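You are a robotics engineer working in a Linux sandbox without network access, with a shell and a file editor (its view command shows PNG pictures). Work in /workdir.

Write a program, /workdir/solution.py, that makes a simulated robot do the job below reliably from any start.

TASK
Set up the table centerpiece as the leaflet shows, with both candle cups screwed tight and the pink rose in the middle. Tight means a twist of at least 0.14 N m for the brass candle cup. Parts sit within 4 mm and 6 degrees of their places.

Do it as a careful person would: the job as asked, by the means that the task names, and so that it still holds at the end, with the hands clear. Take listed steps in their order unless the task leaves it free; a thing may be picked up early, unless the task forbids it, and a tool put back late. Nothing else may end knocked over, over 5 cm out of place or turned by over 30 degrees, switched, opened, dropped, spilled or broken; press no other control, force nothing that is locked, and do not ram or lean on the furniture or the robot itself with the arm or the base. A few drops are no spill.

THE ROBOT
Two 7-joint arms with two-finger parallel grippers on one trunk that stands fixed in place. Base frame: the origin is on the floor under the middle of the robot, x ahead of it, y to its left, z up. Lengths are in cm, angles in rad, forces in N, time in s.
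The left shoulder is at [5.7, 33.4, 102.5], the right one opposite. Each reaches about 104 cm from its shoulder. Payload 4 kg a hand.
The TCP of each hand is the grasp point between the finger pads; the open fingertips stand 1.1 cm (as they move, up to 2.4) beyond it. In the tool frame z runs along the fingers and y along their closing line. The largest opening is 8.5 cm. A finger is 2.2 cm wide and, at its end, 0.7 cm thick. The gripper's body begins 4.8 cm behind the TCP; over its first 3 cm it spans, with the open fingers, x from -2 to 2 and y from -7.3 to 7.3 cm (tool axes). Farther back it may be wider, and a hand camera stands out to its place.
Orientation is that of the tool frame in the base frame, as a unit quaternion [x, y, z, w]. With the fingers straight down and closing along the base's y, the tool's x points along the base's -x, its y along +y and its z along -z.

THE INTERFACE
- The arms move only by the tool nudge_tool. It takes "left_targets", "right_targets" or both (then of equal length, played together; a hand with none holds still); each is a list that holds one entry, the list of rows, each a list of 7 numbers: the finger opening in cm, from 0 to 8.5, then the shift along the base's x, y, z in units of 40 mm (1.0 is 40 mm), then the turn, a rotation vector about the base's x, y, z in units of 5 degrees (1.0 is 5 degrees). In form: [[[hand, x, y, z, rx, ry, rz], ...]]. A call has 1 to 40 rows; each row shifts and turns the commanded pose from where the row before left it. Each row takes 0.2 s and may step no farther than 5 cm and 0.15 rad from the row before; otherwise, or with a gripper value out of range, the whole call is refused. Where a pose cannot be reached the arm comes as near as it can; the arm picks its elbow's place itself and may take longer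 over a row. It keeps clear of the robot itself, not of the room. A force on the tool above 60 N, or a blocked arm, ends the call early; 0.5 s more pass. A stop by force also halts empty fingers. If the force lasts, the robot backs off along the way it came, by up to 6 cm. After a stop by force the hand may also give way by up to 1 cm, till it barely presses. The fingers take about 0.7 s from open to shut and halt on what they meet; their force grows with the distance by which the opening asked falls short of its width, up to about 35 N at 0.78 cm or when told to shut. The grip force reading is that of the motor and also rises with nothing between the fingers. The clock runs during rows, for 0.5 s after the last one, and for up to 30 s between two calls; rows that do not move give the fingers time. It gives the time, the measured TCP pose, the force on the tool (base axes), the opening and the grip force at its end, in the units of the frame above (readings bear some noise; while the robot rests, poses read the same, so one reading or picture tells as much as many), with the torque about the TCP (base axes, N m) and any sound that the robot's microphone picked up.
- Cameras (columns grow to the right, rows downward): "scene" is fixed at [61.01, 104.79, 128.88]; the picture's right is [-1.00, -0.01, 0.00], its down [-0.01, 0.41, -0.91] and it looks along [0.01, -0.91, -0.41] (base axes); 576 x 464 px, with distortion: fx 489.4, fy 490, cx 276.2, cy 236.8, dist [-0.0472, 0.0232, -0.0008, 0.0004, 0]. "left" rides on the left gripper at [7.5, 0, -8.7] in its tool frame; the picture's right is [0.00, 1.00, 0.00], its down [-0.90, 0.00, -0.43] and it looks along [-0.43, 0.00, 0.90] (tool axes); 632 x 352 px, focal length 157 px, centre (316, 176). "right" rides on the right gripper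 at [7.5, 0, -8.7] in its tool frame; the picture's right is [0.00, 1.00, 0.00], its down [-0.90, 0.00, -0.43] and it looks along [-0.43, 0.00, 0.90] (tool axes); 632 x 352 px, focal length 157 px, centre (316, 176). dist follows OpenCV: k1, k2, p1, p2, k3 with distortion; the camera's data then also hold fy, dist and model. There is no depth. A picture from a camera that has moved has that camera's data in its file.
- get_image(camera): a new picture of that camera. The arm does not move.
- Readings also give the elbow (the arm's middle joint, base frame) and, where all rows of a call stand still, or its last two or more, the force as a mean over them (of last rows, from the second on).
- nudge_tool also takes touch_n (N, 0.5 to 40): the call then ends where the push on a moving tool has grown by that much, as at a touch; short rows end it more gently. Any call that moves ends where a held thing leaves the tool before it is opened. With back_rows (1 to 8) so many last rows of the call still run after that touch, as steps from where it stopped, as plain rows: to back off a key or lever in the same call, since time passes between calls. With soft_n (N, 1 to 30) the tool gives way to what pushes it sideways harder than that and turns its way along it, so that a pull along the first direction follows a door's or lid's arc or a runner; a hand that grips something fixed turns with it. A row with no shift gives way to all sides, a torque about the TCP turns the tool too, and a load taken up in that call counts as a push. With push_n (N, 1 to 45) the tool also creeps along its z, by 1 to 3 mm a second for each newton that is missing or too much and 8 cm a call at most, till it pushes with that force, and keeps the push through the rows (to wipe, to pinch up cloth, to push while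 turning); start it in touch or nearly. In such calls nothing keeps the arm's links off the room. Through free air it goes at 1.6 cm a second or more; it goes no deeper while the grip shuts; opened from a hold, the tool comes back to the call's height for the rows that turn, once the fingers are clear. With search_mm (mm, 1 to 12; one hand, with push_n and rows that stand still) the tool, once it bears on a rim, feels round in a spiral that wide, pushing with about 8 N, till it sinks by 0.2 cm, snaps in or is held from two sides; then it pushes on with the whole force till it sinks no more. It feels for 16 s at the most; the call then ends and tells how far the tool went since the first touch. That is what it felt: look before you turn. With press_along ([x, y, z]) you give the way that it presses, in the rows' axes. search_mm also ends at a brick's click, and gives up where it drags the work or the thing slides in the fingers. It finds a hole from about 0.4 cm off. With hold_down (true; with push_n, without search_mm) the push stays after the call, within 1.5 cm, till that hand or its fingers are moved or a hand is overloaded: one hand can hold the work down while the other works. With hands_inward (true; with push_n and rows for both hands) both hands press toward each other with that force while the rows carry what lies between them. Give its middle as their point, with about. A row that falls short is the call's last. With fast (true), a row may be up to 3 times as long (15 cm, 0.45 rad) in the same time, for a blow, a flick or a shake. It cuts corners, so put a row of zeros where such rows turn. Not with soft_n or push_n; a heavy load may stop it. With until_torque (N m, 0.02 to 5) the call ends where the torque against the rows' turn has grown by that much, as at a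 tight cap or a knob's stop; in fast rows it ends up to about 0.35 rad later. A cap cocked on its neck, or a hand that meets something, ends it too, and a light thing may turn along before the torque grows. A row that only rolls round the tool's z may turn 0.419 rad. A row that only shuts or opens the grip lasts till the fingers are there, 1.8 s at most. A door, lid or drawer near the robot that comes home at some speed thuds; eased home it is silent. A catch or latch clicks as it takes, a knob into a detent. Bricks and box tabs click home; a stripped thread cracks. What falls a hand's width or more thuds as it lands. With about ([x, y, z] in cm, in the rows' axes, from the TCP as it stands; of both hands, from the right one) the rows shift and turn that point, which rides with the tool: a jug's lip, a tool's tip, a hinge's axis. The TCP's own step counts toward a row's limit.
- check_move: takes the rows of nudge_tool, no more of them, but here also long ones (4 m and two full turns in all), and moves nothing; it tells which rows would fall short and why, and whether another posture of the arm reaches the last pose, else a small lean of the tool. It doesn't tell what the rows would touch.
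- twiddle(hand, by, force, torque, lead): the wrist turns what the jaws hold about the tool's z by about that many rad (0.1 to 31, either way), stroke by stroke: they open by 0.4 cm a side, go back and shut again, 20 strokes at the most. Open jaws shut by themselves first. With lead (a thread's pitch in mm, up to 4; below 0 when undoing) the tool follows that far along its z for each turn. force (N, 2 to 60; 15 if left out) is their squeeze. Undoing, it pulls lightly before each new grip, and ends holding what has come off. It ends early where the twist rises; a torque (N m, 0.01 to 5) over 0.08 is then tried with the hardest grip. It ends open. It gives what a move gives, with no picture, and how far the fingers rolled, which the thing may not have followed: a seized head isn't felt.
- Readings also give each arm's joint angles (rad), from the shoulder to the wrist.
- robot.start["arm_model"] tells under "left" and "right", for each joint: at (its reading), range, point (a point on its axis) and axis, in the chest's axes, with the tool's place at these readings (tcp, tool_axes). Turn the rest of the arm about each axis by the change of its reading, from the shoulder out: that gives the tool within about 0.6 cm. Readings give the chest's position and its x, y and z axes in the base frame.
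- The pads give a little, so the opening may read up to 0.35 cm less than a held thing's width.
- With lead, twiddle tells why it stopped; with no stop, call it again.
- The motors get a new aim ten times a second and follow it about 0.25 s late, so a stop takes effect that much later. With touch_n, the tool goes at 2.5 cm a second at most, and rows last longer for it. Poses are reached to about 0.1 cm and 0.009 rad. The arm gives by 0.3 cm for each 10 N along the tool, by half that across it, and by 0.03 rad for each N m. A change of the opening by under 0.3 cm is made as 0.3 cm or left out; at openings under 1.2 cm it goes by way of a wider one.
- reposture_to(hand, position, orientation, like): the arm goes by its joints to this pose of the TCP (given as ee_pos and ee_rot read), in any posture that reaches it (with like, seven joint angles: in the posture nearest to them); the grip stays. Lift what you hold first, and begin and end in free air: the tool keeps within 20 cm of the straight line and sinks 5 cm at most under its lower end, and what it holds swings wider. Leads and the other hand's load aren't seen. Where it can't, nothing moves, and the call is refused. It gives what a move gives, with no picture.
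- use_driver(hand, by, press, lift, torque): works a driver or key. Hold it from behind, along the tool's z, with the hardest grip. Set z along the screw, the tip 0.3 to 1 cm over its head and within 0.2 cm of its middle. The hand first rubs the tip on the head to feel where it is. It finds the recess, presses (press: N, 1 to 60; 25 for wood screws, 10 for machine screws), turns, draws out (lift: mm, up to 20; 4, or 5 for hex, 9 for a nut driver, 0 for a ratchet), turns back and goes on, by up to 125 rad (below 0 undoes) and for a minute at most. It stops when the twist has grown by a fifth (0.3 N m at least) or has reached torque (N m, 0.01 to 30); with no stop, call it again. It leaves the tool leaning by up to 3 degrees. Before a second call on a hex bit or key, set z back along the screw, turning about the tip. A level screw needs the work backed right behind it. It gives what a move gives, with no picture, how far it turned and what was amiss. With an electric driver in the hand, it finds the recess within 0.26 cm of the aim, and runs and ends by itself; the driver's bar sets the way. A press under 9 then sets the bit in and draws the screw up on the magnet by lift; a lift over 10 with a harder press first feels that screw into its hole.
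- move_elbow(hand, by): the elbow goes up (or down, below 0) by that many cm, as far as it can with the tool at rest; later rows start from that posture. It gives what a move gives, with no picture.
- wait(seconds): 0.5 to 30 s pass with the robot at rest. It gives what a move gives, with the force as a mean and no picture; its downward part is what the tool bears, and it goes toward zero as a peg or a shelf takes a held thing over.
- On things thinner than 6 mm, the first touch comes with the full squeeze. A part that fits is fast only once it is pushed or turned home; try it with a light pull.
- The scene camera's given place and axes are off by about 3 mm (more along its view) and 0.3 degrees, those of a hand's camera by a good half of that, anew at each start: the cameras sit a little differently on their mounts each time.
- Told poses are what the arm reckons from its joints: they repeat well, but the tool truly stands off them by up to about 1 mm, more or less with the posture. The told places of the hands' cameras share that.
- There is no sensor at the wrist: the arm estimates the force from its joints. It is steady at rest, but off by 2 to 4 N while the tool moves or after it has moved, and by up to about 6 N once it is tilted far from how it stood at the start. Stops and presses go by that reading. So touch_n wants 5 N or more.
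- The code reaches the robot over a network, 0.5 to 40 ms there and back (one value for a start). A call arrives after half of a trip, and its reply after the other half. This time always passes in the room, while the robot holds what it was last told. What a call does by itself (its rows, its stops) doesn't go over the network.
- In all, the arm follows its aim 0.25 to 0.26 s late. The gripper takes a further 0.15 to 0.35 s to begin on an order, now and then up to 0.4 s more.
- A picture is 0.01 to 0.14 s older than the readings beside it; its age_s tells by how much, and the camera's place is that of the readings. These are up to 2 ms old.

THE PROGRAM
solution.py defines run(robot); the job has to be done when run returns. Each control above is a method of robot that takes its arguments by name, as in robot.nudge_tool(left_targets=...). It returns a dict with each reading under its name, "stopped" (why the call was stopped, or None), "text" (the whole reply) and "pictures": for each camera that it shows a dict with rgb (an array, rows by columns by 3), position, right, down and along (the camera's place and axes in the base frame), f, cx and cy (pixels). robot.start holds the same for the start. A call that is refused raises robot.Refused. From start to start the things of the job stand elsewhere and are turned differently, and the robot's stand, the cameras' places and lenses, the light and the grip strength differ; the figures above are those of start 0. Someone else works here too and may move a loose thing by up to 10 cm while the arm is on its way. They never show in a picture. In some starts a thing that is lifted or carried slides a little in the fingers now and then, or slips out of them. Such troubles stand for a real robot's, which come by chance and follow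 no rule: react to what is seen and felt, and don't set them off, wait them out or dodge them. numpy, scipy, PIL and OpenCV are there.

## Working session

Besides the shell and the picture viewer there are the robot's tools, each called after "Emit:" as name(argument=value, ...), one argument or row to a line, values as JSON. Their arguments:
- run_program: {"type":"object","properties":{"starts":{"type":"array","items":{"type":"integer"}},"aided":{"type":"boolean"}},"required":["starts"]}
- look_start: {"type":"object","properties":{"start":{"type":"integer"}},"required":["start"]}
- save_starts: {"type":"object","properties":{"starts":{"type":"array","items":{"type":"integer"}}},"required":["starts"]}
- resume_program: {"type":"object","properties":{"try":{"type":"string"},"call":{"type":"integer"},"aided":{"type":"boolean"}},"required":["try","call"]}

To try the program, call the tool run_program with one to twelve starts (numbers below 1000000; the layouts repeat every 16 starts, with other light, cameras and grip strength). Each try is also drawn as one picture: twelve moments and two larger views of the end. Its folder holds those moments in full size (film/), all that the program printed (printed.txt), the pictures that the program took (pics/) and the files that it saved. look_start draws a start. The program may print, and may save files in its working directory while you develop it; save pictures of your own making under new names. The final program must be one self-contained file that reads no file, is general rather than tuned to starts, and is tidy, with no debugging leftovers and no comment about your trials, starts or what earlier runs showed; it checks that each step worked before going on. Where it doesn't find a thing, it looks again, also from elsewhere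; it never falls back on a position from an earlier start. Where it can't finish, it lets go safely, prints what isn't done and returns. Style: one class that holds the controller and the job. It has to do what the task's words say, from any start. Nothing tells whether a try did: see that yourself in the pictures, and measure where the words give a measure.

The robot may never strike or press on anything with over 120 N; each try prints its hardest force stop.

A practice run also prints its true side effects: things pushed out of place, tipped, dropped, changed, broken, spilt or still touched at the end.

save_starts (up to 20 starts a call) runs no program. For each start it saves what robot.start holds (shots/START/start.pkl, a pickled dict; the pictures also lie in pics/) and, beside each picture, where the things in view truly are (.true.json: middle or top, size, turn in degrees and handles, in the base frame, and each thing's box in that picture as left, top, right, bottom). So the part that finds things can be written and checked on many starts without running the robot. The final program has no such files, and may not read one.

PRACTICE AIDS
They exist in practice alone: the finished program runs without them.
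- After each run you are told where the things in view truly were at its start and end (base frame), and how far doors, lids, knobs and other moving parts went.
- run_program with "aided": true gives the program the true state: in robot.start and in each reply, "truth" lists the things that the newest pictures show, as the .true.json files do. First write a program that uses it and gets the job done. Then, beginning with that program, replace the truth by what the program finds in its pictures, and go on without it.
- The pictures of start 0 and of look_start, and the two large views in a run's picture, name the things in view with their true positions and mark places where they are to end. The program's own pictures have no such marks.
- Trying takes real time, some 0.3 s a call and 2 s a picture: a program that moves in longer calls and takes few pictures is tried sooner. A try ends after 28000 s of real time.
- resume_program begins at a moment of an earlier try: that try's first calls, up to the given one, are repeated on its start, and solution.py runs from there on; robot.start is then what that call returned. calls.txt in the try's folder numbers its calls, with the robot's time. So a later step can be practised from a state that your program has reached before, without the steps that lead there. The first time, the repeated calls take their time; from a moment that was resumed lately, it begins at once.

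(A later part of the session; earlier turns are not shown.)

```bash
cd /workdir && sed -n 420,450p src/b_vision.py; sed -n 1,430p src/c_job.py
```

```text
                    rates[:, k] = sign * np.hstack([slope @ frame[:3, :3],
                                                    np.cross(points - frame[:3, 3], slope) @ frame[:3, :3]])
                rates = rates.reshape(len(points), changes.size)
                weights = 0.5 * found[:, 6] / (1 + (offsets / (0.4 * reach)) ** 2) ** 2
                normal += rates.T @ (weights[:, None] * rates)
                pull += rates.T @ (weights * offsets)
                thing.matched += found[:, 6] @ (np.abs(offsets) < 1.2)
                thing.shown += len(points)
        changes += np.linalg.solve(normal, pull).reshape(-1, 6)
        doubts = np.sqrt(np.diag(np.linalg.inv(normal))).reshape(-1, 6)
        for thing, (frame, _), hold, change, doubt in zip(things, slacks, holds, changes, doubts):
            thing.pose, thing.doubt = nudged(frame, change) @ hold, doubt
            thing.support = thing.matched / max(thing.shown, 1)
        corrections = {camera: nudged(np.eye(4), change) for camera, change in zip(cameras, changes[len(things):])}
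        for view in views:
            if view.camera in corrections:
                view.pose = view.told @ corrections[view.camera]
    return corrections


def refine_from(thing, starts, views, solids, slack):
    """Refines a thing from each of several poses, and keeps the result that lies on the most edges."""
    results = []
    for thing.pose in starts:
        refine([thing], views, solids, [slack], (6, 4, 3, 2))
        results.append((thing.matched, thing.support, thing.pose))
    thing.matched, thing.support, thing.pose = max(results, key=lambda result: result[0])


# ---------------------------------------------------------------- ways to hold and to mount the parts

# For each kind, in the leaflet's order: its places along the base, the heights over the table of its foot when it
# first meets its seat and when it is home, the opening that clears it, the openings read while it is held, and how
# far off it has to look in the fingers for the pictures to be believed.
STEPS = {
    "cup": Record(places=STUDS, entry=4.5, home=BOARD, opening=4.8, widths=(2.5, 3.4), play=0.3),
    "tube": Record(places=HOLES, entry=BOARD, home=1.2, opening=4.0, widths=(1.7, 2.5), play=0.35),
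    "candle": Record(places=STUDS, entry=7.3, home=5.1, opening=3.8, widths=(1.1, 2.4), play=0.3),
    "rose": Record(places=HOLES, entry=10.0, home=1.8, opening=3.0, widths=(0.12, 0.9), play=0.0),
}
HOLDS = {"cup": "candle", "tube": "rose"}
THREAD_TURNS, THREAD_DEPTH = 3.0, 0.4
TIGHT = 0.22
MOST_LEAN = 5.4


def grasps(kind):
    """Ways to hold a part: the tool's pose in the part's frame, a cost, and the arc of a screwing stroke.

    The pads meet the part's axis at a height, with the fingertips a bite beyond it and the tool at a lean to it.
    """
    if kind == "cup":
        strokes = ((0, 180, 0), (0, 90, 1), (15, 120, 0.5), (15, 60, 1.5), (28, 90, 1.2), (28, 60, 1.8),
                   (28, 30, 3.2), (40, 60, 2.5), (48, 30, 4))
        ways = [(1.6 + 0.9 * np.cos(np.radians(lean)) + 1.1 * np.sin(np.radians(lean)), lean, 0.9, cost, arc)
                for lean, arc, cost in strokes]
    elif kind == "tube":
        ways = [(6.8, 15, 1.2, 0, 0), (6.8, 30, 1.2, 0.3, 0), (6.8, 45, 1.2, 0.6, 0), (6.8, 62, 1.2, 0.6, 0),
                (7.0, 76, 1.2, 1, 0), (7.0, 76, 0.55, 3, 0), (7.3, 88, 0.75, 2, 0)]
    elif kind == "candle":
        ways = [(11, 28, 1.2, 1, 0), (9.5, 45, 1.2, 0.3, 0), (8.5, 60, 1.2, 0, 0), (8.5, 74, 1.2, 0.2, 0),
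                (10.5, 82, 0.9, 1.2, 0), (8, 87, 0.6, 2.5, 0)]
    else:
        ways = [(height, lean, bite, a + b + c, 0)
                for height, a in ((12, 0), (12.8, 0.8), (10.5, 0.8), (8.5, 4), (6.8, 6))
                for lean, b in ((72, 0.6), (84, 0), (94, 0.5), (102, 1.5)) for bite, c in ((0.9, 0), (0.5, 1.5))]
    tip = fingertip(np.mean(STEPS[kind].widths))
    return [Record(tool=shift(z=height) @ aim(0, np.radians(lean)) @ turn(Z, roll) @ shift(z=bite - tip),
                   cost=cost + (0.7 if roll else 0), arc=np.radians(arc))
            for height, lean, bite, cost, arc in ways for roll in ((0, np.pi) if lean else (0,))]


def part_balls(kind):
    """Balls that cover a part, in its own frame."""
    balls = []
    for radius, low, high in PARTS[kind].drums:
        if high - low < radius:
            balls += [(*point, 0.3) for point in ring(radius - 0.3, (low + high) / 2, 20)]
        else:
            inset = min(radius, (high - low) / 2)
            count = int((high - low - 2 * inset) / max(radius, 0.6)) + 2
            balls += [(0, 0, z, radius) for z in np.linspace(low + inset, high - inset, count)]
    return np.array(balls)


def tool_gaps(poses, balls, solids):
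    """The least gap to the solids or the table of balls that ride on each pose."""
    cover = carried(poses, balls)
    return np.minimum(clearance(cover, solids), (cover[..., Z] - cover[..., 3]).min(-1) - TABLE)


def look_pose(x, y, azimuth, lean, height=31.0):
    return shift(x, y, TABLE + height) @ aim(np.radians(azimuth), np.radians(lean))


REST = {"left": look_pose(42, 50, 5, 15, 33), "right": look_pose(42, -30, 15, 12, 33)}
SURVEY = {"right": ((46, -20, 17, 28), (60, -22, 10, 22), (58, -4, 20, 25), (44, -2, -25, 20), (42, -24, 30, 14)),
          "left": ((50, 38, 0, 28), (43, 20, -45, 18), (58, 26, -45, 28), (68, 8, -20, 22), (80, 22, -15, 28),
                   (88, 38, 0, 35), (78, 48, -20, 35), (64, 48, -45, 32))}
# The robot's own mast and shoulder plate, and the side of the room that the elbows keep out of.
KEEP_OUT = [block(shift(-5, 0, 100), (12, 12, 100)), block(shift(0, 0, 60), (17, 48, 16)),
            block(shift(50, -98, 100), (100, 50, 100))]
MOUNT_SPREADS = {"left": np.repeat([0.2, 0.003], 3), "right": np.repeat([0.2, 0.003], 3),
                 "scene": np.array([0.3, 0.3, 0.6, 0.006, 0.006, 0.006])}
AZIMUTHS = np.radians(np.arange(0, 360, 12))
MOST_SETBACKS = 14


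class Centerpiece:
    """Finds the parts, plans and drives both arms, and mounts one part after the other.

    A step that goes wrong raises RuntimeError; the table is then looked over again and the work goes on.
    """

    def __init__(self, robot):
        self.robot, self.state = robot, robot.start
        self.opening = {hand: min(self.state[hand + "_width"], 8.5) for hand in HANDS}
        self.corrections, self.calibrated = {camera: np.eye(4) for camera in MOUNT_SPREADS}, False
        self.furnishings, self.loose, self.mounted = [], [], {}
        self.held = self.bare = None
        self.surveys = self.streak = 0
        self.resets = dict.fromkeys(HOLES, 0)
        self.random = np.random.default_rng(0)

    # ------------------------------------------------------------ readings and plain moves

    def tcp(self, hand):
        return pose_of(self.state, hand)

    def joints(self, hand):
        return np.array(self.state[hand + "_joint angles"])

    def holds(self, hand):
        return self.held is not None and self.held.hand == hand

    def call(self, control, **arguments):
        """Runs one of the robot's controls and checks that a held part is still held."""
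        self.state = getattr(self.robot, control)(**arguments)
        if self.held:
            hand, part = self.held.hand, self.held.part
            part.pose = self.tcp(hand) @ self.held.hold
            if self.state[hand + "_width"] < STEPS[part.kind].widths[0]:
                self.held = None
                raise RuntimeError(f"the {part.kind} slipped out of the fingers")

    def move(self, hand, keys, stride=3.0, sweep=0.11, **guards):
        """Goes through key poses in straight lines; tells whether one of the guards ended the move."""
        for stops in (list(keys), [keys[-1]]):
            path = through([self.tcp(hand)] + stops, stride, sweep)
            steps, vectors = difference(path[:-1], path[1:])
            rows = np.column_stack([np.full(len(steps), self.opening[hand]), steps / 4, np.degrees(vectors) / 5])
            for batch in np.array_split(rows, (len(rows) + 39) // 40):
                self.call("nudge_tool", **{hand + "_targets": [batch.tolist()]}, **guards)
                if self.state["stopped"] and guards:
                    return True
                if self.state["stopped"]:
                    raise RuntimeError(f"the {hand} arm was stopped: {self.state['stopped']}")
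            step, vector = difference(self.tcp(hand), keys[-1])
            if length(step) < 0.7 and length(vector) < 0.07:
                return False
        raise RuntimeError(f"the {hand} arm fell short")

    def grip(self, hand, opening):
        self.opening[hand] = float(opening)
        self.call("nudge_tool", **{hand + "_targets": [[[float(opening), 0, 0, 0, 0, 0, 0]] * 2]})

    # ------------------------------------------------------------ what is where

    @property
    def base(self):
        return self.furnishings[0]

    def place_of(self, kind, spot):
        return self.base.pose @ shift(spot, 0, STEPS[kind].home)

    def standing(self):
        """All things but the one in a hand."""
        return self.furnishings + self.loose + list(self.mounted.values())

    def occluders(self):
        return [(thing, solid) for thing in self.standing() for solid in solids_of(thing)]

    def obstacles(self, ignore=()):
        solids = [solid for thing, solid in self.occluders() if not any(thing is other for other in ignore)]
        return KEEP_OUT + (solids or [block(shift(70, 15, TABLE), (40, 60, 22))])

    def tool_balls(self, hand):
        """Balls that cover a hand as it is now, with what it holds."""
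        balls = hand_balls(self.state[hand + "_width"])
        if self.holds(hand):
            balls = np.concatenate([balls, carried(self.held.hold, part_balls(self.held.part.kind))])
        return balls

    # ------------------------------------------------------------ planning

    @staticmethod
    def strain(hand, track, path, solids, margin=1.0):
        """How awkward joint tracks are; infinite where one falls short, nears a limit or closes in on a solid."""
        frames = forward(hand, track)
        links = link_balls(frames)
        rooms = joint_room(track)
        gaps = np.minimum(clearance(links, solids), (links[..., Z] - links[..., 3]).min(-1) - TABLE)
        room, gap, jump = rooms.min(-1), gaps.min(-1), np.abs(np.diff(track, axis=-2)).max((-1, -2))
        sound = ((length(frames[7][..., :3, 3] - path[..., :3, 3]).max(-1) < 0.2) & (jump < 0.45)
                 & (room > np.minimum(0.13, rooms[..., 0] - 0.02))
                 & (gap > (margin if margin > 1 else np.minimum(margin, gaps[..., 0] - 0.3))))
        cost = (3 * ramp(room, 0.5, 0.13) + ramp(gap, 6, 1) + 2 * ramp(jump, 0.2, 0.45)
                + 0.25 * np.abs(track[..., [2, 4]]).max(-2).sum(-1))
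        return np.where(sound, cost, np.inf)

    def routes(self, hand, keys, groups, opening, solids, costs=0.0, margin=0.25, keep=4):
        """The cheapest route of each group, out of candidates given as stacks of key poses."""
        keys = np.stack(np.broadcast_arrays(*keys))
        balls = hand_balls(opening)
        # Setbacks in a row shuffle the costs, so that other routes get their turn.
        costs = costs + 1.5 * max(self.streak - 1, 0) * self.random.random(groups.shape)
        reach = length(wrist_offset(hand, keys))
        chosen = np.flatnonzero((reach.max(0) < REACH) & (reach.min(0) > 28) & np.isfinite(costs))
        for key in keys:
            cover = carried(key[chosen], balls)
            clear = (cover[..., Z] - cover[..., 3]).min(-1) > TABLE + 0.2
            clear[clear] = clearance(cover[clear], solids) > margin
            chosen = chosen[clear]
        if not len(chosen):
            return {}
        gap = clearance(carried(through(keys[:, chosen], 2.5, 0.25), balls), solids).min(-1)
        offset, work = wrist_offset(hand, keys[0, chosen]), keys[0, chosen]
        facing = (unit(offset[:, :2]) * (work[:, :2, X] + work[:, :2, Z])).sum(-1)
        costs = costs[chosen] + 4 * ramp(gap, margin + 1.5, margin) ** 2 + 0.4 * (1 - facing) + ramp(
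            reach.max(0)[chosen], REACH - 3, REACH)
        order = [i for i in np.argsort(costs) if gap[i] > margin]
        order = [i for group in np.unique(groups) for i in [i for i in order if groups[chosen[i]] == group][:keep]]
        if not order:
            return {}
        chosen, costs = chosen[order], costs[order]
        paths = through(keys[:, chosen], 2.5, 0.12)
        postures = np.stack([inverse(hand, paths[:, 0], swivel, flip)
                             for swivel in (-0.5, 0, 0.5, 1.0) for flip in (1, -1)], 1)
        which, how = np.nonzero(joint_room(postures) > 0.2)
        if not len(which):
            return {}
        tracks = follow(hand, postures[which, how], paths[which])
        totals = costs[which] + self.strain(hand, tracks, paths[which], solids, margin=1.5)
        best = {}
        for k in np.argsort(totals):
            i = chosen[which[k]]
            if np.isfinite(totals[k]) and groups[i] not in best:
                best[groups[i]] = Record(hand=hand, index=i, cost=totals[k], keys=keys[:, i], path=paths[which[k]],
                                         track=tracks[k], opening=opening)
        return best

    @staticmethod
    def hovering(hand, pose):
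        """A route of a single pose, with the elbow on top."""
        return Record(hand=hand, path=pose[None], track=follow(hand, inverse(hand, pose, 0.0, 1), pose[None]))

    def around(self, hand, ignore=()):
        """The obstacles for one arm while the other rests."""
        other = OTHER[hand]
        return self.obstacles(ignore) + arm_solids(other, self.hovering(other, REST[other]).track[0])

    def pick_routes(self, hand, part, ways, ignore=()):
        """For each way to hold a part, the best route: look, look closer, grasp, lift."""
        others = [solid for thing in self.loose + self.furnishings[3:] for solid in solids_of(thing)
                  if not any(thing is other for other in (part, *ignore))]
        rise = shift(z=np.arange(0.4, 9, 0.4)) @ part.pose
        if clearance(carried(rise, part_balls(part.kind)), others).min() < -0.3:
            return {}
        turns = turn(Z, AZIMUTHS)
        grasp = (part.pose @ turns @ np.array([way.tool for way in ways])[:, None]).reshape(-1, 4, 4)
        near = grasp @ shift(z=-6)
        groups = np.repeat(np.arange(len(ways)), len(turns))
        opening = STEPS[part.kind].opening
        crowded = clearance(carried(grasp, hand_balls(opening)), solids_of(part)) < 0.15
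        return self.routes(hand, [shift(z=7) @ near, near, grasp, shift(z=9) @ grasp], groups, opening,
                           self.around(hand, (part, *ignore)), np.where(crowded, np.inf, 0))

    def set_routes(self, hand, kind, ways, target, spot, ignore=()):
        """For each way to hold a part, the best route to a place: above, home, (stroke,) back, up."""
        step = STEPS[kind]
        rise = 4.0 if spot is None else step.entry - step.home + 2.5
        others = [solid for thing in self.loose for solid in solids_of(thing)
                  if not any(thing is other for other in ignore)]
        if clearance(carried(shift(z=np.arange(0, rise + 4)) @ target, part_balls(kind)), others).min() < 0.4:
            return {}
        turns = turn(Z, AZIMUTHS)
        tools = np.array([way.tool for way in ways])[:, None]
        home = (target @ turns @ tools).reshape(-1, 4, 4)
        above = shift(z=rise + 4) @ home
        if spot is not None:
            home = shift(z=np.repeat([self.short_of_home(kind, way.tool) for way in ways], len(turns))) @ home
        keys = [above, home]
        if kind == "cup" and spot is not None:
            arcs = np.array([way.arc for way in ways])[:, None]
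            keys += [(target @ turn(Z, AZIMUTHS - share * arcs) @ tools).reshape(-1, 4, 4) for share in (0.5, 1, 0.5, 0)]
        back = home @ shift(z=-6)
        routes = self.routes(hand, keys + [back, shift(z=5) @ back], np.repeat(np.arange(len(ways)), len(turns)),
                             step.opening, self.around(hand, ignore))
        for group, route in routes.items():
            route.spot, route.target, route.arc = spot, target, ways[group].arc
        return routes

    @staticmethod
    def short_of_home(kind, tool):
        """How far a rose that is held low on its stem has to slide by itself, as the fingers stay over the tube."""
        pads = place(tool, np.array([[0, 0, 1.5]]))[0, Z]
        return max(10.2 - pads, 0) if kind == "rose" else 0.0

    def open_spots(self, part):
        spots = [spot for spot in STEPS[part.kind].places if (part.kind, spot) not in self.mounted]
        return [spot for spot in spots if part.kind != "rose" or part.pink == (spot == 0)]

    def plans(self, parts, targets, ignore=()):
        """The best grasp and routes for each part, hand and target; a target is a pose and its spot on the base."""
        kind, found = parts[0].kind, []
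        ways = grasps(kind)
        for hand in HANDS:
            picks = [self.pick_routes(hand, part, ways, ignore) for part in parts]
            usable = sorted({group for routes in picks for group in routes})
            for target, spot in targets if usable else ():
                leaving = parts if len(parts) == 1 else []
                sets = self.set_routes(hand, kind, [ways[i] for i in usable], target, spot, (*ignore, *leaving))
                for part, routes in zip(parts, picks):
                    options = [(routes[i].cost + sets[k].cost + ways[i].cost, i, k) for k, i in enumerate(usable)
                               if i in routes and k in sets and (spot is None or spot in self.open_spots(part))]
                    if options:
                        cost, i, k = min(options)
                        found.append(Record(part=part, cost=cost, way=ways[i], pick=routes[i], set=sets[k]))
        return sorted(found, key=lambda plan: plan.cost)

    def free_places(self, part):
        """Poses in which a part could wait on a bare patch of the table, the roomiest first."""
        points = place(self.base.pose, grid(np.arange(-24, 46, 3), np.arange(-18, 19, 2), [0]))
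        poses = shift(*points.T)
        if part.kind == "rose":
            lying = turn(Z, np.radians(np.arange(0, 360, 15))) @ shift(-9, 0, 0.3) @ turn(Y, np.radians(83.5))
            poses = (poses[:, None] @ self.base.pose @ shift(*-self.base.pose[:3, 3] @ self.base.pose[:3, :3])
                     @ lying).reshape(-1, 4, 4)
        balls = carried(poses, part_balls(part.kind)[::-3])
        room = np.minimum(clearance(balls, self.obstacles([part])), 7)
        bare = share_at(self.bare, np.concatenate([balls[..., :2], np.full_like(balls[..., :1], TABLE)], -1)).min(-1)
        middles = balls[..., :2].mean(-2)
        costs = np.where((bare > 0.6) & (room > 1.8), length(middles - [55, 10]) / 15 - room, np.inf)
        found = []
        while len(found) < 10 and np.isfinite(costs.min()):
            k = costs.argmin()
            found.append((poses[k], None))
            costs[(length(middles - middles[k]) < 7) & (poses[:, :3, Z] @ poses[k, :3, Z] > 0.7)] = np.inf
        return found

    def choose(self, kind):
        """The next part to move and how: to its place on the base, or else out of the way or into better reach."""
        parts = [part for part in self.loose if part.kind == kind and self.open_spots(part)]
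        if not parts:
            raise RuntimeError(f"no {kind} is in sight")
        spots = sorted({spot for part in parts for spot in self.open_spots(part)})
        targets = [(self.place_of(kind, spot), spot) for spot in spots]
        plans = self.plans(parts, targets)
        if plans:
            # The part whose best plan is the most awkward goes first, while there is the most room.
            best = [next(plan for plan in plans if plan.part is part) for part in parts
                    if any(plan.part is part for plan in plans)]
            part = max(best, key=lambda plan: plan.cost).part
            return min((plan for plan in plans if plan.part is part),
                       key=lambda plan: plan.cost - 0.05 * plan.set.target[X, 3])
        ends = np.array([part.pose[:3, 3] for part in parts] + [target[:3, 3] for target, _ in targets])

        def remoteness(thing):
            return min(distance(solid, ends).min() for solid in solids_of(thing))

        others = sorted((thing for thing in self.loose if thing.kind != kind), key=remoteness)[:3]
        for thing in itertools.chain((other for other in others if self.plans(parts, targets, [other])), parts, others):
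            plans = self.plans([thing], self.free_places(thing))
            if plans:
                return plans[0]
        raise RuntimeError(f"no {kind} can be brought to its place")

    # ------------------------------------------------------------ travelling

    @staticmethod
    def passable(path, balls, solids, margin):
        """Whether the tool keeps a margin along a path, or at least gains room from both of its ends on."""
        gaps = tool_gaps(path, balls, solids)
        run = np.concatenate([[0], np.cumsum(length(np.diff(path[:, :3, 3], axis=0)))])
        needed = np.minimum(gaps[0] + 0.1 * (run - 4).clip(0), gaps[-1] + 0.1 * (run[-1] - run - 4).clip(0)) - 0.2
        return (gaps > np.minimum(needed, margin)).all()

    def straight_way(self, route, solids):
        """Key poses that lead up, across and down to a route and leave the arm in a good posture for it, or None."""
        hand, goal = route.hand, route.path[0]
        here, onward = self.tcp(hand), np.concatenate([route.path[:1], route.path])
        planned = self.strain(hand, np.concatenate([route.track[:1], route.track]), onward, solids)
        for level in max(here[Z, 3], goal[Z, 3]) + np.array([0, 4, 8, 13, 19, 26]):
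            keys = [raised(hand, here, level), raised(hand, goal, level), goal]
            path = through([here] + keys)
            if self.passable(path, self.tool_balls(hand), solids, 2.5):
                track = follow(hand, self.joints(hand), path)
                if (np.isfinite(self.strain(hand, track, path, solids))
                        and self.strain(hand, follow(hand, track[-1], onward), onward, solids) < planned + 0.6):
                    return keys
        return None

    def ladder(self, hand, joints, solids):
        """The postures well clear of everything that lifting the tool straight up leads to, each with the rise."""
        pose, balls, found = forward(hand, joints)[7], self.tool_balls(hand), []
        for rise in (0, 5, 10, 16, 24):
            path = through([pose, raised(hand, pose, pose[Z, 3] + rise)])
            track = follow(hand, joints, path)
            if (tool_gaps(path[-1], balls, solids) > 4 and self.passable(path, balls, solids, 2.5)
                    and np.isfinite(self.strain(hand, track, path, solids))):
                found.append((rise, track[-1]))
        return found

    def swinging_way(self, route, solids):
        """Postures to swing through, from one above the hand to one above the start of a route, or None."""
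        hand = route.hand
        pairs = sorted(itertools.product(self.ladder(hand, self.joints(hand), solids),
                                         self.ladder(hand, route.track[0], solids)),
                       key=lambda pair: pair[0][0] + pair[1][0])
        if not pairs:
            return None
        for spread in (0, 0.2, 0.4, 0.6, 0.9):
            chosen = np.arange(40 if spread else len(pairs)) % len(pairs)
            starts, ends = (np.array([pairs[i][side][1] for i in chosen]) for side in (0, 1))
            middles = (starts + ends) / 2 + self.random.normal(0, spread, starts.shape)
            tracks = np.concatenate([np.linspace(starts, middles, 25, axis=1), np.linspace(middles, ends, 25, axis=1)], 1)
            paths = forward(hand, tracks)[7]
            gaps = tool_gaps(paths, self.tool_balls(hand), solids).min(-1)
            costs = self.strain(hand, tracks, paths, solids) + 0.05 * chosen + 3 * ramp(gaps, 9, 3.5)
            best = np.where(gaps > 3.5, costs, np.inf).argmin()
            if gaps[best] > 3.5 and np.isfinite(costs[best]):
                return [starts[best]] + [middles[best]] * bool(spread) + [ends[best]]
        return None

    def swing(self, hand, start, end):
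        """Turns the joints evenly from one posture to another, in pieces small enough for the controller."""
        span, pose = np.abs(end - start).max(), forward(hand, end)[7]
        if span < 0.7:
            try:
                self.call("reposture_to", hand=hand, position=pose[:3, 3].tolist(), like=end.tolist(),
                          orientation=Rotation.from_matrix(pose[:3, :3]).as_quat().tolist())
                if self.state["stopped"]:
                    raise RuntimeError(f"the {hand} arm was stopped: {self.state['stopped']}")
                return
            except self.robot.Refused:
                if span < 0.1:
                    raise
        self.swing(hand, start, (start + end) / 2)
        self.swing(hand, (start + end) / 2, end)

    def go(self, route):
        """Brings a hand to the start of a route if there is a clear way; tells whether there was one."""
        hand = route.hand
        solids = self.obstacles() + arm_solids(OTHER[hand], self.joints(OTHER[hand]))
        keys = self.straight_way(route, solids)
        if not keys:
            postures = self.swinging_way(route, solids)
```

```bash
cd /workdir && sed -n 430,860p src/c_job.py
```

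```text
            postures = self.swinging_way(route, solids)
            if not postures:
                return False
            self.move(hand, [forward(hand, postures[0])[7]])
            for start, end in zip(postures, postures[1:]):
                self.swing(hand, start, end)
        self.move(hand, keys or [route.path[0]])
        return True

    def travel(self, route):
        """Brings a hand to the start of a route, if need be by way of an easy posture high over the table."""
        easy = self.hovering(route.hand, look_pose(50, 24 * SIDE[route.hand], 0, 25, 42))
        if not (self.go(route) or (self.go(easy) and self.go(route))):
            raise RuntimeError(f"the {route.hand} arm has no clear way")

    def rest(self, hand):
        """Takes a hand out of the way, and first the other one if that bars it."""
        route = self.hovering(hand, shift(z=6 * self.holds(hand)) @ REST[hand])
        if length(self.tcp(hand)[:3, 3] - route.path[0, :3, 3]) > 1 and not self.go(route):
            self.go(self.hovering(OTHER[hand], shift(z=6 * self.holds(OTHER[hand])) @ REST[OTHER[hand]]))
            self.travel(route)

    # ------------------------------------------------------------ looking

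    def view(self, camera):
        picture = self.robot.get_image(camera=camera)["pictures"][camera]
        balls = [arm_balls(hand, self.joints(hand), hand_balls(self.state[hand + "_width"])) for hand in HANDS]
        return make_view(camera, picture, np.concatenate(balls), self.corrections[camera])

    def tour(self):
        """Pictures of the whole table from both hands; each later tour stands a little elsewhere and lower."""
        views = []
        aside = (0, 0) if not self.surveys else 4 * np.array([np.cos(2.4 * self.surveys), np.sin(2.4 * self.surveys)])
        for hand in ("right", "left"):
            self.rest(OTHER[hand])
            for x, y, azimuth, lean in SURVEY[hand]:
                heights = np.array([25, 28, 31, 36, 42] if self.surveys else [31, 31])
                poses = np.array([look_pose(x + aside[0], y + aside[1], azimuth, lean, height) for height in heights])
                solids = self.around(hand)
                gaps = clearance(carried(poses, self.tool_balls(hand)), solids)
                routes = self.routes(hand, [poses, poses], np.zeros(len(poses), int), 8.5, solids,
                                     np.where(gaps > 3, heights / 10, np.inf))
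                if routes:
                    self.travel(routes[0])
                    self.call("wait", seconds=0.5)
                    views.append(self.view(hand))
        self.rest("left")
        self.surveys += 1
        return views + [self.view("scene")]

    @staticmethod
    def slack(thing, spread=1.0):
        """How far a thing at rest may be off: boards and upright parts only slide, others may also tilt."""
        if thing.kind not in PARTS:
            return thing.pose, np.array([spread, spread, 0.02, 1e-4, 1e-4, spread / 15])
        middle = thing.pose @ shift(z=np.mean(PARTS[thing.kind].shows))
        if abs(thing.pose[Z, Z]) < 0.995:
            return middle, spread * np.array([1, 1, 1, 0.1, 0.1, 1e-4])
        tilt = 0.02 if thing.kind == "rose" else 0.003
        return middle, np.array([spread, spread, 0.03, tilt, tilt, 1e-4])

    def stand(self, part):
        """Gives an upright part the height of what it stands on."""
        if part.pose[Z, Z] > 0.995:
            ground = np.append(part.pose[:2, 3], TABLE + 1)
            sunk = [distance(solids_of(board)[0], ground) < 0 for board in self.furnishings[:3]]
            floor = {"rose": 0.6, "cup": BOARD}.get(part.kind, 1.2)
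            if not (sunk[0] and part.kind != "cup"):
                part.pose[Z, 3] = TABLE + floor * any(sunk)
        elif part.pose[Z, Z] < -0.995:
            part.pose[Z, 3] = TABLE + PARTS[part.kind].drums[-1][2]

    def find_boards(self, views):
        """Finds the furnishings; of a board's known place and a new one, that which fits the edges better wins."""
        found = find_furnishings(views)
        if self.furnishings:
            if found[0].pose[:3, X] @ self.base.pose[:3, X] < 0:
                found[0].pose = found[0].pose @ turn(Z, np.pi)
            boards, others = self.furnishings[:3] + found[:3], [p for p in self.occluders() if p[0].kind not in BOARDS]
            for board in boards:
                refine([board], views, others, [self.slack(board, 2)], (6, 4, 3, 2))
            boards.sort(key=lambda board: -board.support)
            racks = [board for board in boards if board.kind == "rack"]
            second = next(rack for rack in racks if length(rack.pose[:3, 3] - racks[0].pose[:3, 3]) > 14)
            found = [next(board for board in boards if board.kind == "base"), racks[0], second,
                     max(found[3], self.furnishings[3], key=lambda leaflet: min(leaflet.score, 0.4))]
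        if min(thing.score for thing in found) < 0.25:
            raise RuntimeError("the base, a rack or the leaflet is not in sight")
        self.furnishings = found

    def survey(self):
        """Looks the table over and finds all things anew; tells whether every part is accounted for."""
        views = self.tour()
        self.find_boards(views)
        self.loose, boards = [], self.furnishings[:3]
        spreads = {camera: spread / (3 if self.calibrated else 1) for camera, spread in MOUNT_SPREADS.items()}
        refine(boards, views, [pair for pair in self.occluders() if pair[0].kind not in PARTS],
               [self.slack(board, 2) for board in boards], (6, 4, 3, 2, 2), spreads)
        for (kind, spot), part in self.mounted.items():
            part.pose = self.place_of(kind, spot)
        for (kind, spot), part in reversed(list(self.mounted.items())):
            if (HOLDS.get(kind), spot) not in self.mounted and not self.sits(part, views):
                del self.mounted[kind, spot]
        for kind, step in STEPS.items():
            wanted = len(step.places) - sum(part.kind == kind for part in self.mounted.values())
            wanted -= self.held is not None and self.held.part.kind == kind
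            self.loose += self.find(kind, wanted, views) if wanted else []
        corrections = refine(boards + self.loose, views, self.occluders(),
                             [self.slack(thing) for thing in boards + self.loose], (3, 2, 2), spreads)
        if not self.calibrated:
            self.corrections, self.calibrated = corrections, True
        floor = np.array([[*ROOM[0, :2], TABLE], [*ROOM[1, :2], TABLE + CELL]])
        self.bare = vote(views, "grey", floor, [solids_of(board)[0] for board in boards])
        self.bare.share = ndimage.minimum_filter(ndimage.median_filter(self.bare.share, (5, 5, 1)), (9, 9, 1))
        count = len(self.loose) + len(self.mounted) + (self.held is not None)
        return count == sum(len(step.places) for step in STEPS.values())

    def find(self, kind, wanted, views):
        solids = [solid for thing, solid in self.occluders() if thing.kind not in PARTS or thing.kind == kind]
        found = []
        for part in find_parts(views, kind, wanted + 1, solids):
            self.stand(part)
            refine([part], views, self.occluders(), [self.slack(part)], (4, 3, 2, 2))
            middle = place(part.pose, np.array([[0, 0, np.mean(PARTS[kind].shows)]]))
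            twin = any(distance(solids_of(other)[0], middle)[0] < 0.7 for other in found)
            if part.score > 0.3 and part.support > 0.35 and part.score + part.support > 0.9 and not twin:
                part.pink = kind == "rose" and seen_share(views, "pink", head_points(part.pose)) > 0.25
                found.append(part)
        return sorted(found, key=lambda part: -part.score)[:wanted]

    def sits(self, part, views):
        """Whether the pictures show a mounted part in its seat; notes how it leans there."""
        home = part.pose
        leans = spin(ring(0.075, 0, 6)) if part.kind == "rose" else np.eye(4)[None]
        refine_from(part, home @ leans, views, self.occluders(), (home, np.array([0.2, 0.2, 0.5, 0.07, 0.07, 1e-4])))
        part.seen, part.pose = part.pose, home
        offset = np.linalg.inv(home) @ part.seen
        part.lean = np.degrees(np.arccos(min(offset[Z, Z], 1)))
        return part.support > 0.25 and length(offset[:3, 3]) < 0.9 and part.lean < 10

    def sight(self, part, hand):
        """Corrects where a loose part lies on the table, from a hand's close picture and the scene's."""
        before = part.pose
        middle = shift(*place(before, np.array([[0, 0, np.mean(PARTS[part.kind].shows)]]))[0])
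        refine([part], [self.view(hand), self.view("scene")], self.occluders(),
               [(middle, np.array([0.3, 0.3, 0.03, 0.002, 0.002, 0.03]))], (6, 4, 3, 2))
        if part.support < 0.35:
            part.pose = before
            raise RuntimeError(f"the {part.kind} is no longer where it was")

    def watch(self, route):
        """Sends the free hand to where its camera sees a held part and its place from the side; tells if it did."""
        hand = OTHER[route.hand]
        kind = self.held.part.kind
        target = route.target[:3, 3] + [0, 0, STEPS[kind].entry - STEPS[kind].home + 4]
        options = grid(AZIMUTHS, np.radians([45, 60, 75]), (15, 21, 28, 38))
        poses = shift(*target) @ aim(options[:, 0], options[:, 1]) @ shift(z=-options[:, 2])
        lenses = place(poses, np.array([[7.5, 0, -8.7]]))
        sight = target + (lenses - target) * np.linspace(0.1, 0.9, 24)[:, None]
        tool = carried(shift(z=-4) @ route.path[0], hand_balls(self.state[route.hand + "_width"]))
        hidden = (length(sight[:, :, None] - tool[:, :3]) < tool[:, 3] + 0.5).any((1, 2))
        for thing, solid in self.occluders():
            hidden |= distance(solid, sight).min(-1) < 0.3
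        sideways = np.abs(unit(lenses[:, 0] - target) @ route.path[0, :3, Y])
        solids = self.obstacles() + [solid for joints in route.track[::5] for solid in arm_solids(route.hand, joints)]
        found = self.routes(hand, [poses, poses], np.arange(len(poses)) // 12, self.opening[hand], solids,
                            options[:, 2] / 10 + 3 * (1 - sideways) + 4 * hidden, margin=5)
        return any(self.go(post) for post in sorted(found.values(), key=lambda post: post.cost))

    def gauge(self, cameras, with_base=False):
        """Measures how the held part sits in the fingers; tells whether its foot is not where it was thought to be."""
        hand, part = self.held.hand, self.held.part
        views = [self.view(camera) for camera in cameras]
        spreads = {camera: np.repeat([0.1, 0.001], 3) for camera in cameras if camera != hand}
        pads, assumed = self.tcp(hand) @ shift(z=1.3), part.pose
        slack = (pads, np.array([0.5, 0.04, 0.5, 0.008, 0.15, 0.008]))
        slacks = [slack, self.slack(self.base, 0.1 if with_base else 0.005)]
        refine([part, self.base], views, self.occluders(), slacks, (8, 6, 4, 3, 2, 2), spreads)
        if self.base.support < 0.3:
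            raise RuntimeError("the base is no longer where it was")
        if part.support < 0.45:
            slides = grid((-1.2, 0, 1.2), [0], np.radians([-24, -12, 0, 12, 24]))
            starts = pads @ turn(Y, slides[:, 2]) @ np.linalg.inv(pads) @ assumed @ shift(z=slides[:, 0])
            refine_from(part, [part.pose, *starts], views, self.occluders(), slack)
        part.seen = part.pose
        ends = place(np.linalg.inv(assumed) @ part.pose, grid([0], [0], (0, PARTS[part.kind].drums[-1][2])))
        # The fingers' own centring is truer than the pictures, but for a slide along the part or a clear tilt.
        if length(ends[:, :2]).max() < STEPS[part.kind].play:
            part.pose = assumed @ shift(z=ends[0, Z])
        self.held.hold = np.linalg.inv(self.tcp(hand)) @ part.pose
        return length(part.pose[:2, 3] - assumed[:2, 3]) > 0.2 or abs(ends[0, Z]) > 0.4

    # ------------------------------------------------------------ the steps of the job

    def prepare(self, route):
        """Brings an empty hand to the start of a route, opened as that needs, with the other one out of the way."""
        self.rest(OTHER[route.hand])
        if abs(self.opening[route.hand] - route.opening) > 0.1:
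            self.grip(route.hand, route.opening)
        self.travel(route)

    def pick(self, plan):
        route, part = plan.pick, plan.part
        hand, step = route.hand, STEPS[part.kind]
        self.prepare(route)
        tool = np.linalg.inv(part.pose) @ route.keys[2]
        self.sight(part, hand)
        self.move(hand, [part.pose @ tool @ shift(z=-6)], stride=2)
        self.sight(part, hand)
        grasp = part.pose @ tool
        self.move(hand, [grasp @ shift(z=-4.5)], stride=1)
        if self.move(hand, [grasp], stride=0.5, touch_n=9) and length(self.tcp(hand)[:3, 3] - grasp[:3, 3]) > 0.3:
            self.move(hand, [grasp @ shift(z=-6)], stride=1.5)
            raise RuntimeError(f"the fingers met something on their way to the {part.kind}")
        self.grip(hand, 0)
        if not step.widths[0] < self.state[hand + "_width"] < step.widths[1]:
            self.grip(hand, step.opening)
            self.move(hand, [grasp @ shift(z=-6)], stride=1.5)
            raise RuntimeError(f"the fingers did not close on the {part.kind}")
        self.loose = [other for other in self.loose if other is not part]
        # The jaws have centred the part between them.
        hold = np.linalg.inv(self.tcp(hand)) @ part.pose
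        axis = hold[:3, Z] * [1, 0, 1]
        hold[:3, :3] = spin(np.cross(hold[:3, Z], unit(axis)))[:3, :3] @ hold[:3, :3]
        hold[:3, 3] = (np.linalg.inv(self.tcp(hand)) @ grasp @ np.linalg.inv(tool))[:3, 3] * [1, 0, 1]
        self.held = Record(hand=hand, part=part, hold=hold, failures=0, aside=plan.set.spot is None)
        self.move(hand, [shift(z=4) @ self.tcp(hand)], stride=0.8)
        self.move(hand, [shift(z=9) @ grasp], stride=1.5)

    def route_for_held(self, wish=None):
        """The best route for the held part as it sits now: to the base, or else to a bare patch of the table."""
        hand, part = self.held.hand, self.held.part
        tool = np.linalg.inv(self.held.hold)
        arcs = (180, 120, 90, 60, 30) if part.kind == "cup" else (0,)
        ways = [Record(tool=tool, arc=np.radians(arc), cost=120 / max(arc, 1)) for arc in arcs]
        spots = [] if self.held.aside or self.held.failures > 1 else self.open_spots(part)
        wished = [] if wish is None else [(wish.target if wish.spot is None else self.place_of(part.kind, wish.spot),
                                           wish.spot)]
        for targets in (wished, [(self.place_of(part.kind, spot), spot) for spot in spots], None):
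            found = [(route.cost + ways[group].cost, route)
                     for target, spot in (self.free_places(part) if targets is None else targets)
                     for group, route in self.set_routes(hand, part.kind, ways, target, spot).items()]
            if found:
                return min(found, key=lambda pair: pair[0])[1]
        raise RuntimeError(f"there is no place within reach for the held {part.kind}")

    def tool_over(self, target, like):
        """The tool pose, close to another, that puts the held part in a target pose whatever its own turn."""
        pose = like @ self.held.hold
        tilt = np.cross(pose[:3, Z], target[:3, Z])
        pose = spin(unit(tilt) * np.arctan2(length(tilt), pose[:3, Z] @ target[:3, Z])) @ pose
        pose[:3, 3] = target[:3, 3]
        return pose @ np.linalg.inv(self.held.hold)

    def let_go(self, hand, part):
        self.held = None
        self.grip(hand, STEPS[part.kind].opening)
        back = self.tcp(hand) @ shift(z=-6)
        self.move(hand, [back], stride=1.2)
        self.move(hand, [shift(z=5) @ back])

    def put_aside(self, route):
        hand, part = self.held.hand, self.held.part
        self.travel(route)
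        self.move(hand, [self.tool_over(shift(z=2) @ route.target, route.keys[1])], stride=1, touch_n=8)
        self.move(hand, [self.tool_over(shift(z=-0.05) @ route.target, route.keys[1])], stride=0.2, touch_n=5)
        self.let_go(hand, part)
        self.loose.append(part)
        self.sight(part, hand)

    def insert(self, route, cameras):
        """Lowers the held part into its seat, feeling round where it lands on the rim."""
        hand, part = self.held.hand, self.held.part
        kind, step = part.kind, STEPS[part.kind]

        def over(height, aside=(0, 0)):
            return self.tool_over(self.base.pose @ shift(route.spot + aside[0], aside[1], height), route.keys[1])

        self.gauge(cameras, with_base=True)
        self.move(hand, [over(step.entry + 3)], stride=1, touch_n=9)
        for aside in [(0, 0), (0, 0), *ring(0.4 if kind == "rose" else 0.2, 0, 6)[[0, 3, 1, 4, 2, 5], :2]]:
            for _ in range(3):
                self.move(hand, [over(step.entry + 1.2, aside)], stride=0.6, touch_n=9)
                if not self.gauge(cameras):
                    break
            self.move(hand, [over(step.entry + 0.5, aside)], stride=0.4, touch_n=9)
            if kind == "rose":
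                # A stem is not pressed on the tube's floor, where it would skid: it ends in the middle, just above.
                depth = step.home + self.short_of_home(kind, np.linalg.inv(self.held.hold))
                if not self.move(hand, [over(step.entry - 1, aside), over(depth + 0.7)], stride=0.3, touch_n=5.5):
                    self.move(hand, [over(depth + 0.12)], stride=0.1, touch_n=5.5)
            else:
                depth = step.home + THREAD_DEPTH * (kind == "cup")
                self.move(hand, [over(depth - 0.5, aside)], stride=0.2, touch_n=5.5)
            height = part.pose[Z, 3] - self.base.pose[Z, 3]
            if height < depth + min(0.6 * (step.entry - depth), 1.5):
                return
            self.move(hand, [shift(z=step.entry + 2 - height) @ self.tcp(hand)], stride=0.5)
        self.held.failures += 1
        self.move(hand, [over(step.entry + 6)], stride=1)
        raise RuntimeError(f"the {kind} does not go into its place")

    def mount(self, route):
        hand, part = self.held.hand, self.held.part
        self.travel(route)
        cameras = [hand, "scene"] + ([OTHER[hand]] if self.watch(route) else [])
        self.insert(route, cameras)
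        self.held, self.mounted[part.kind, route.spot] = None, part
        part.turns, part.done = 0.0, part.kind != "cup"
        try:
            if not part.done:
                self.screw(hand, part, route.arc)
        finally:
            self.let_go(hand, part)
        part.pose = self.place_of(part.kind, route.spot)
        if not self.sits(part, [self.view(camera) for camera in cameras]):
            raise RuntimeError(f"the {part.kind} was not seen in its place")
        if part.kind == "rose" and part.lean > MOST_LEAN and self.resets[route.spot] < 3:
            self.resets[route.spot] += 1
            part.pose = part.seen
            self.loose.append(self.mounted.pop(("rose", route.spot)))

    def screw(self, hand, cup, arc):
        """Turns a cup down its stud stroke by stroke, till it resists ever harder twists at the thread's end."""
        start, axis, first = self.tcp(hand), cup.pose[:3, 3], cup.turns

        def angle():
            change = self.tcp(hand)[:3, :3] @ start[:3, :3].T
            return arc / 2 + wrap(np.arctan2(change[X, Y], change[X, X]) - arc / 2)

        def stroke(end, **guards):
            begin = angle()
            angles = np.linspace(begin, end, int(abs(end - begin) / 0.105) + 2)[1:]
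            turns = cup.turns + (angles - begin).clip(0) / (2 * np.pi)
            drop = THREAD_DEPTH * (ramp(turns, 0, THREAD_TURNS) - ramp(first, 0, THREAD_TURNS))
            poses = shift(*axis) @ shift(z=-drop) @ turn(Z, -angles) @ shift(*-axis) @ start
            stopped = self.move(hand, poses, sweep=0.14, **guards)
            cup.turns += max(angle() - begin, 0) / (2 * np.pi)
            return stopped

        stops = 0
        for _ in range(int(4 * np.pi * THREAD_TURNS / arc) + 30):
            seating = cup.turns + (arc - angle()) / (2 * np.pi) > THREAD_TURNS - 0.1
            stops = stops + 1 if stroke(arc, until_torque=TIGHT + 0.05 * stops if seating else 0.6) else 0
            # A cup at the thread's end may also slip in the fingers, at a twist that is tight all the same.
            if stops >= (3 if cup.turns > THREAD_TURNS - 0.1 else 6) or cup.turns > THREAD_TURNS + 1.5:
                cup.done = True
                return
            if angle() > arc - 0.15:
                self.grip(hand, STEPS["cup"].opening - 0.6)
                stroke(0)
                self.grip(hand, 0)
        raise RuntimeError("the cup does not turn down its stud")

    def tighten(self, spot):
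        """Takes a new hold of a cup that sits on its stud, and goes on screwing it down."""
        cup, ways = self.mounted["cup", spot], grasps("cup")
        found = [(route.cost + ways[group].cost, route) for hand in HANDS
                 for group, route in self.set_routes(hand, "cup", ways, cup.pose, spot, [cup]).items()]
        if not found:
            raise RuntimeError("the cup on its stud is out of reach")
        route = min(found, key=lambda pair: pair[0])[1]
        self.prepare(route)
        self.move(route.hand, [route.keys[1]], stride=0.5, touch_n=9)
        try:
            self.grip(route.hand, 0)
            self.screw(route.hand, cup, route.arc)
        finally:
            self.let_go(route.hand, cup)

    def missing(self):
        """The places that are not done yet, in the leaflet's order."""
        done = [key for key, part in self.mounted.items() if part.done]
        return [(kind, spot) for kind, step in STEPS.items() for spot in step.places if (kind, spot) not in done]

    def advance(self):
        """Moves one part."""
        wish = None
        if not self.held:
            kind, spot = self.missing()[0]
            if (kind, spot) in self.mounted:
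                self.tighten(spot)
                return
            plan = self.choose(kind)
            self.pick(plan)
            wish = plan.set
        self.rest(OTHER[self.held.hand])
        route = self.route_for_held(wish)
        if route.spot is None:
            self.put_aside(route)
        else:
            self.mount(route)

    def give_up(self):
        """Sets down what a hand still holds on a bare patch of the table, and draws both hands back."""
        for _ in range(3):
            with suppress(RuntimeError, self.robot.Refused):
                if self.held:
                    self.held.aside = True
                    self.put_aside(self.route_for_held())
        for hand in HANDS:
            with suppress(RuntimeError, self.robot.Refused):
                self.rest(hand)
        left = ", ".join(f"the {kind} at {spot:+.1f} cm" for kind, spot in self.missing())
        print(f"Not done, counted from the middle of the base: {left or 'the last check'}.")

    def work(self):
        """Mounts part after part, and looks the table over at first, after each setback and at the end."""
        setbacks, known = 0, False
        while setbacks < MOST_SETBACKS:
            try:
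                if not known and not self.survey():
                    self.survey()
                if not self.missing():
                    print("The centerpiece is set up.")
                    return
                self.advance()
                known, self.streak = bool(self.missing()), 0
            except (RuntimeError, self.robot.Refused) as trouble:
                print(f"Setback: {trouble}.")
                setbacks, known, self.streak = setbacks + 1, False, self.streak + 1
        self.give_up()


def run(robot):
    Centerpiece(robot).work()
```

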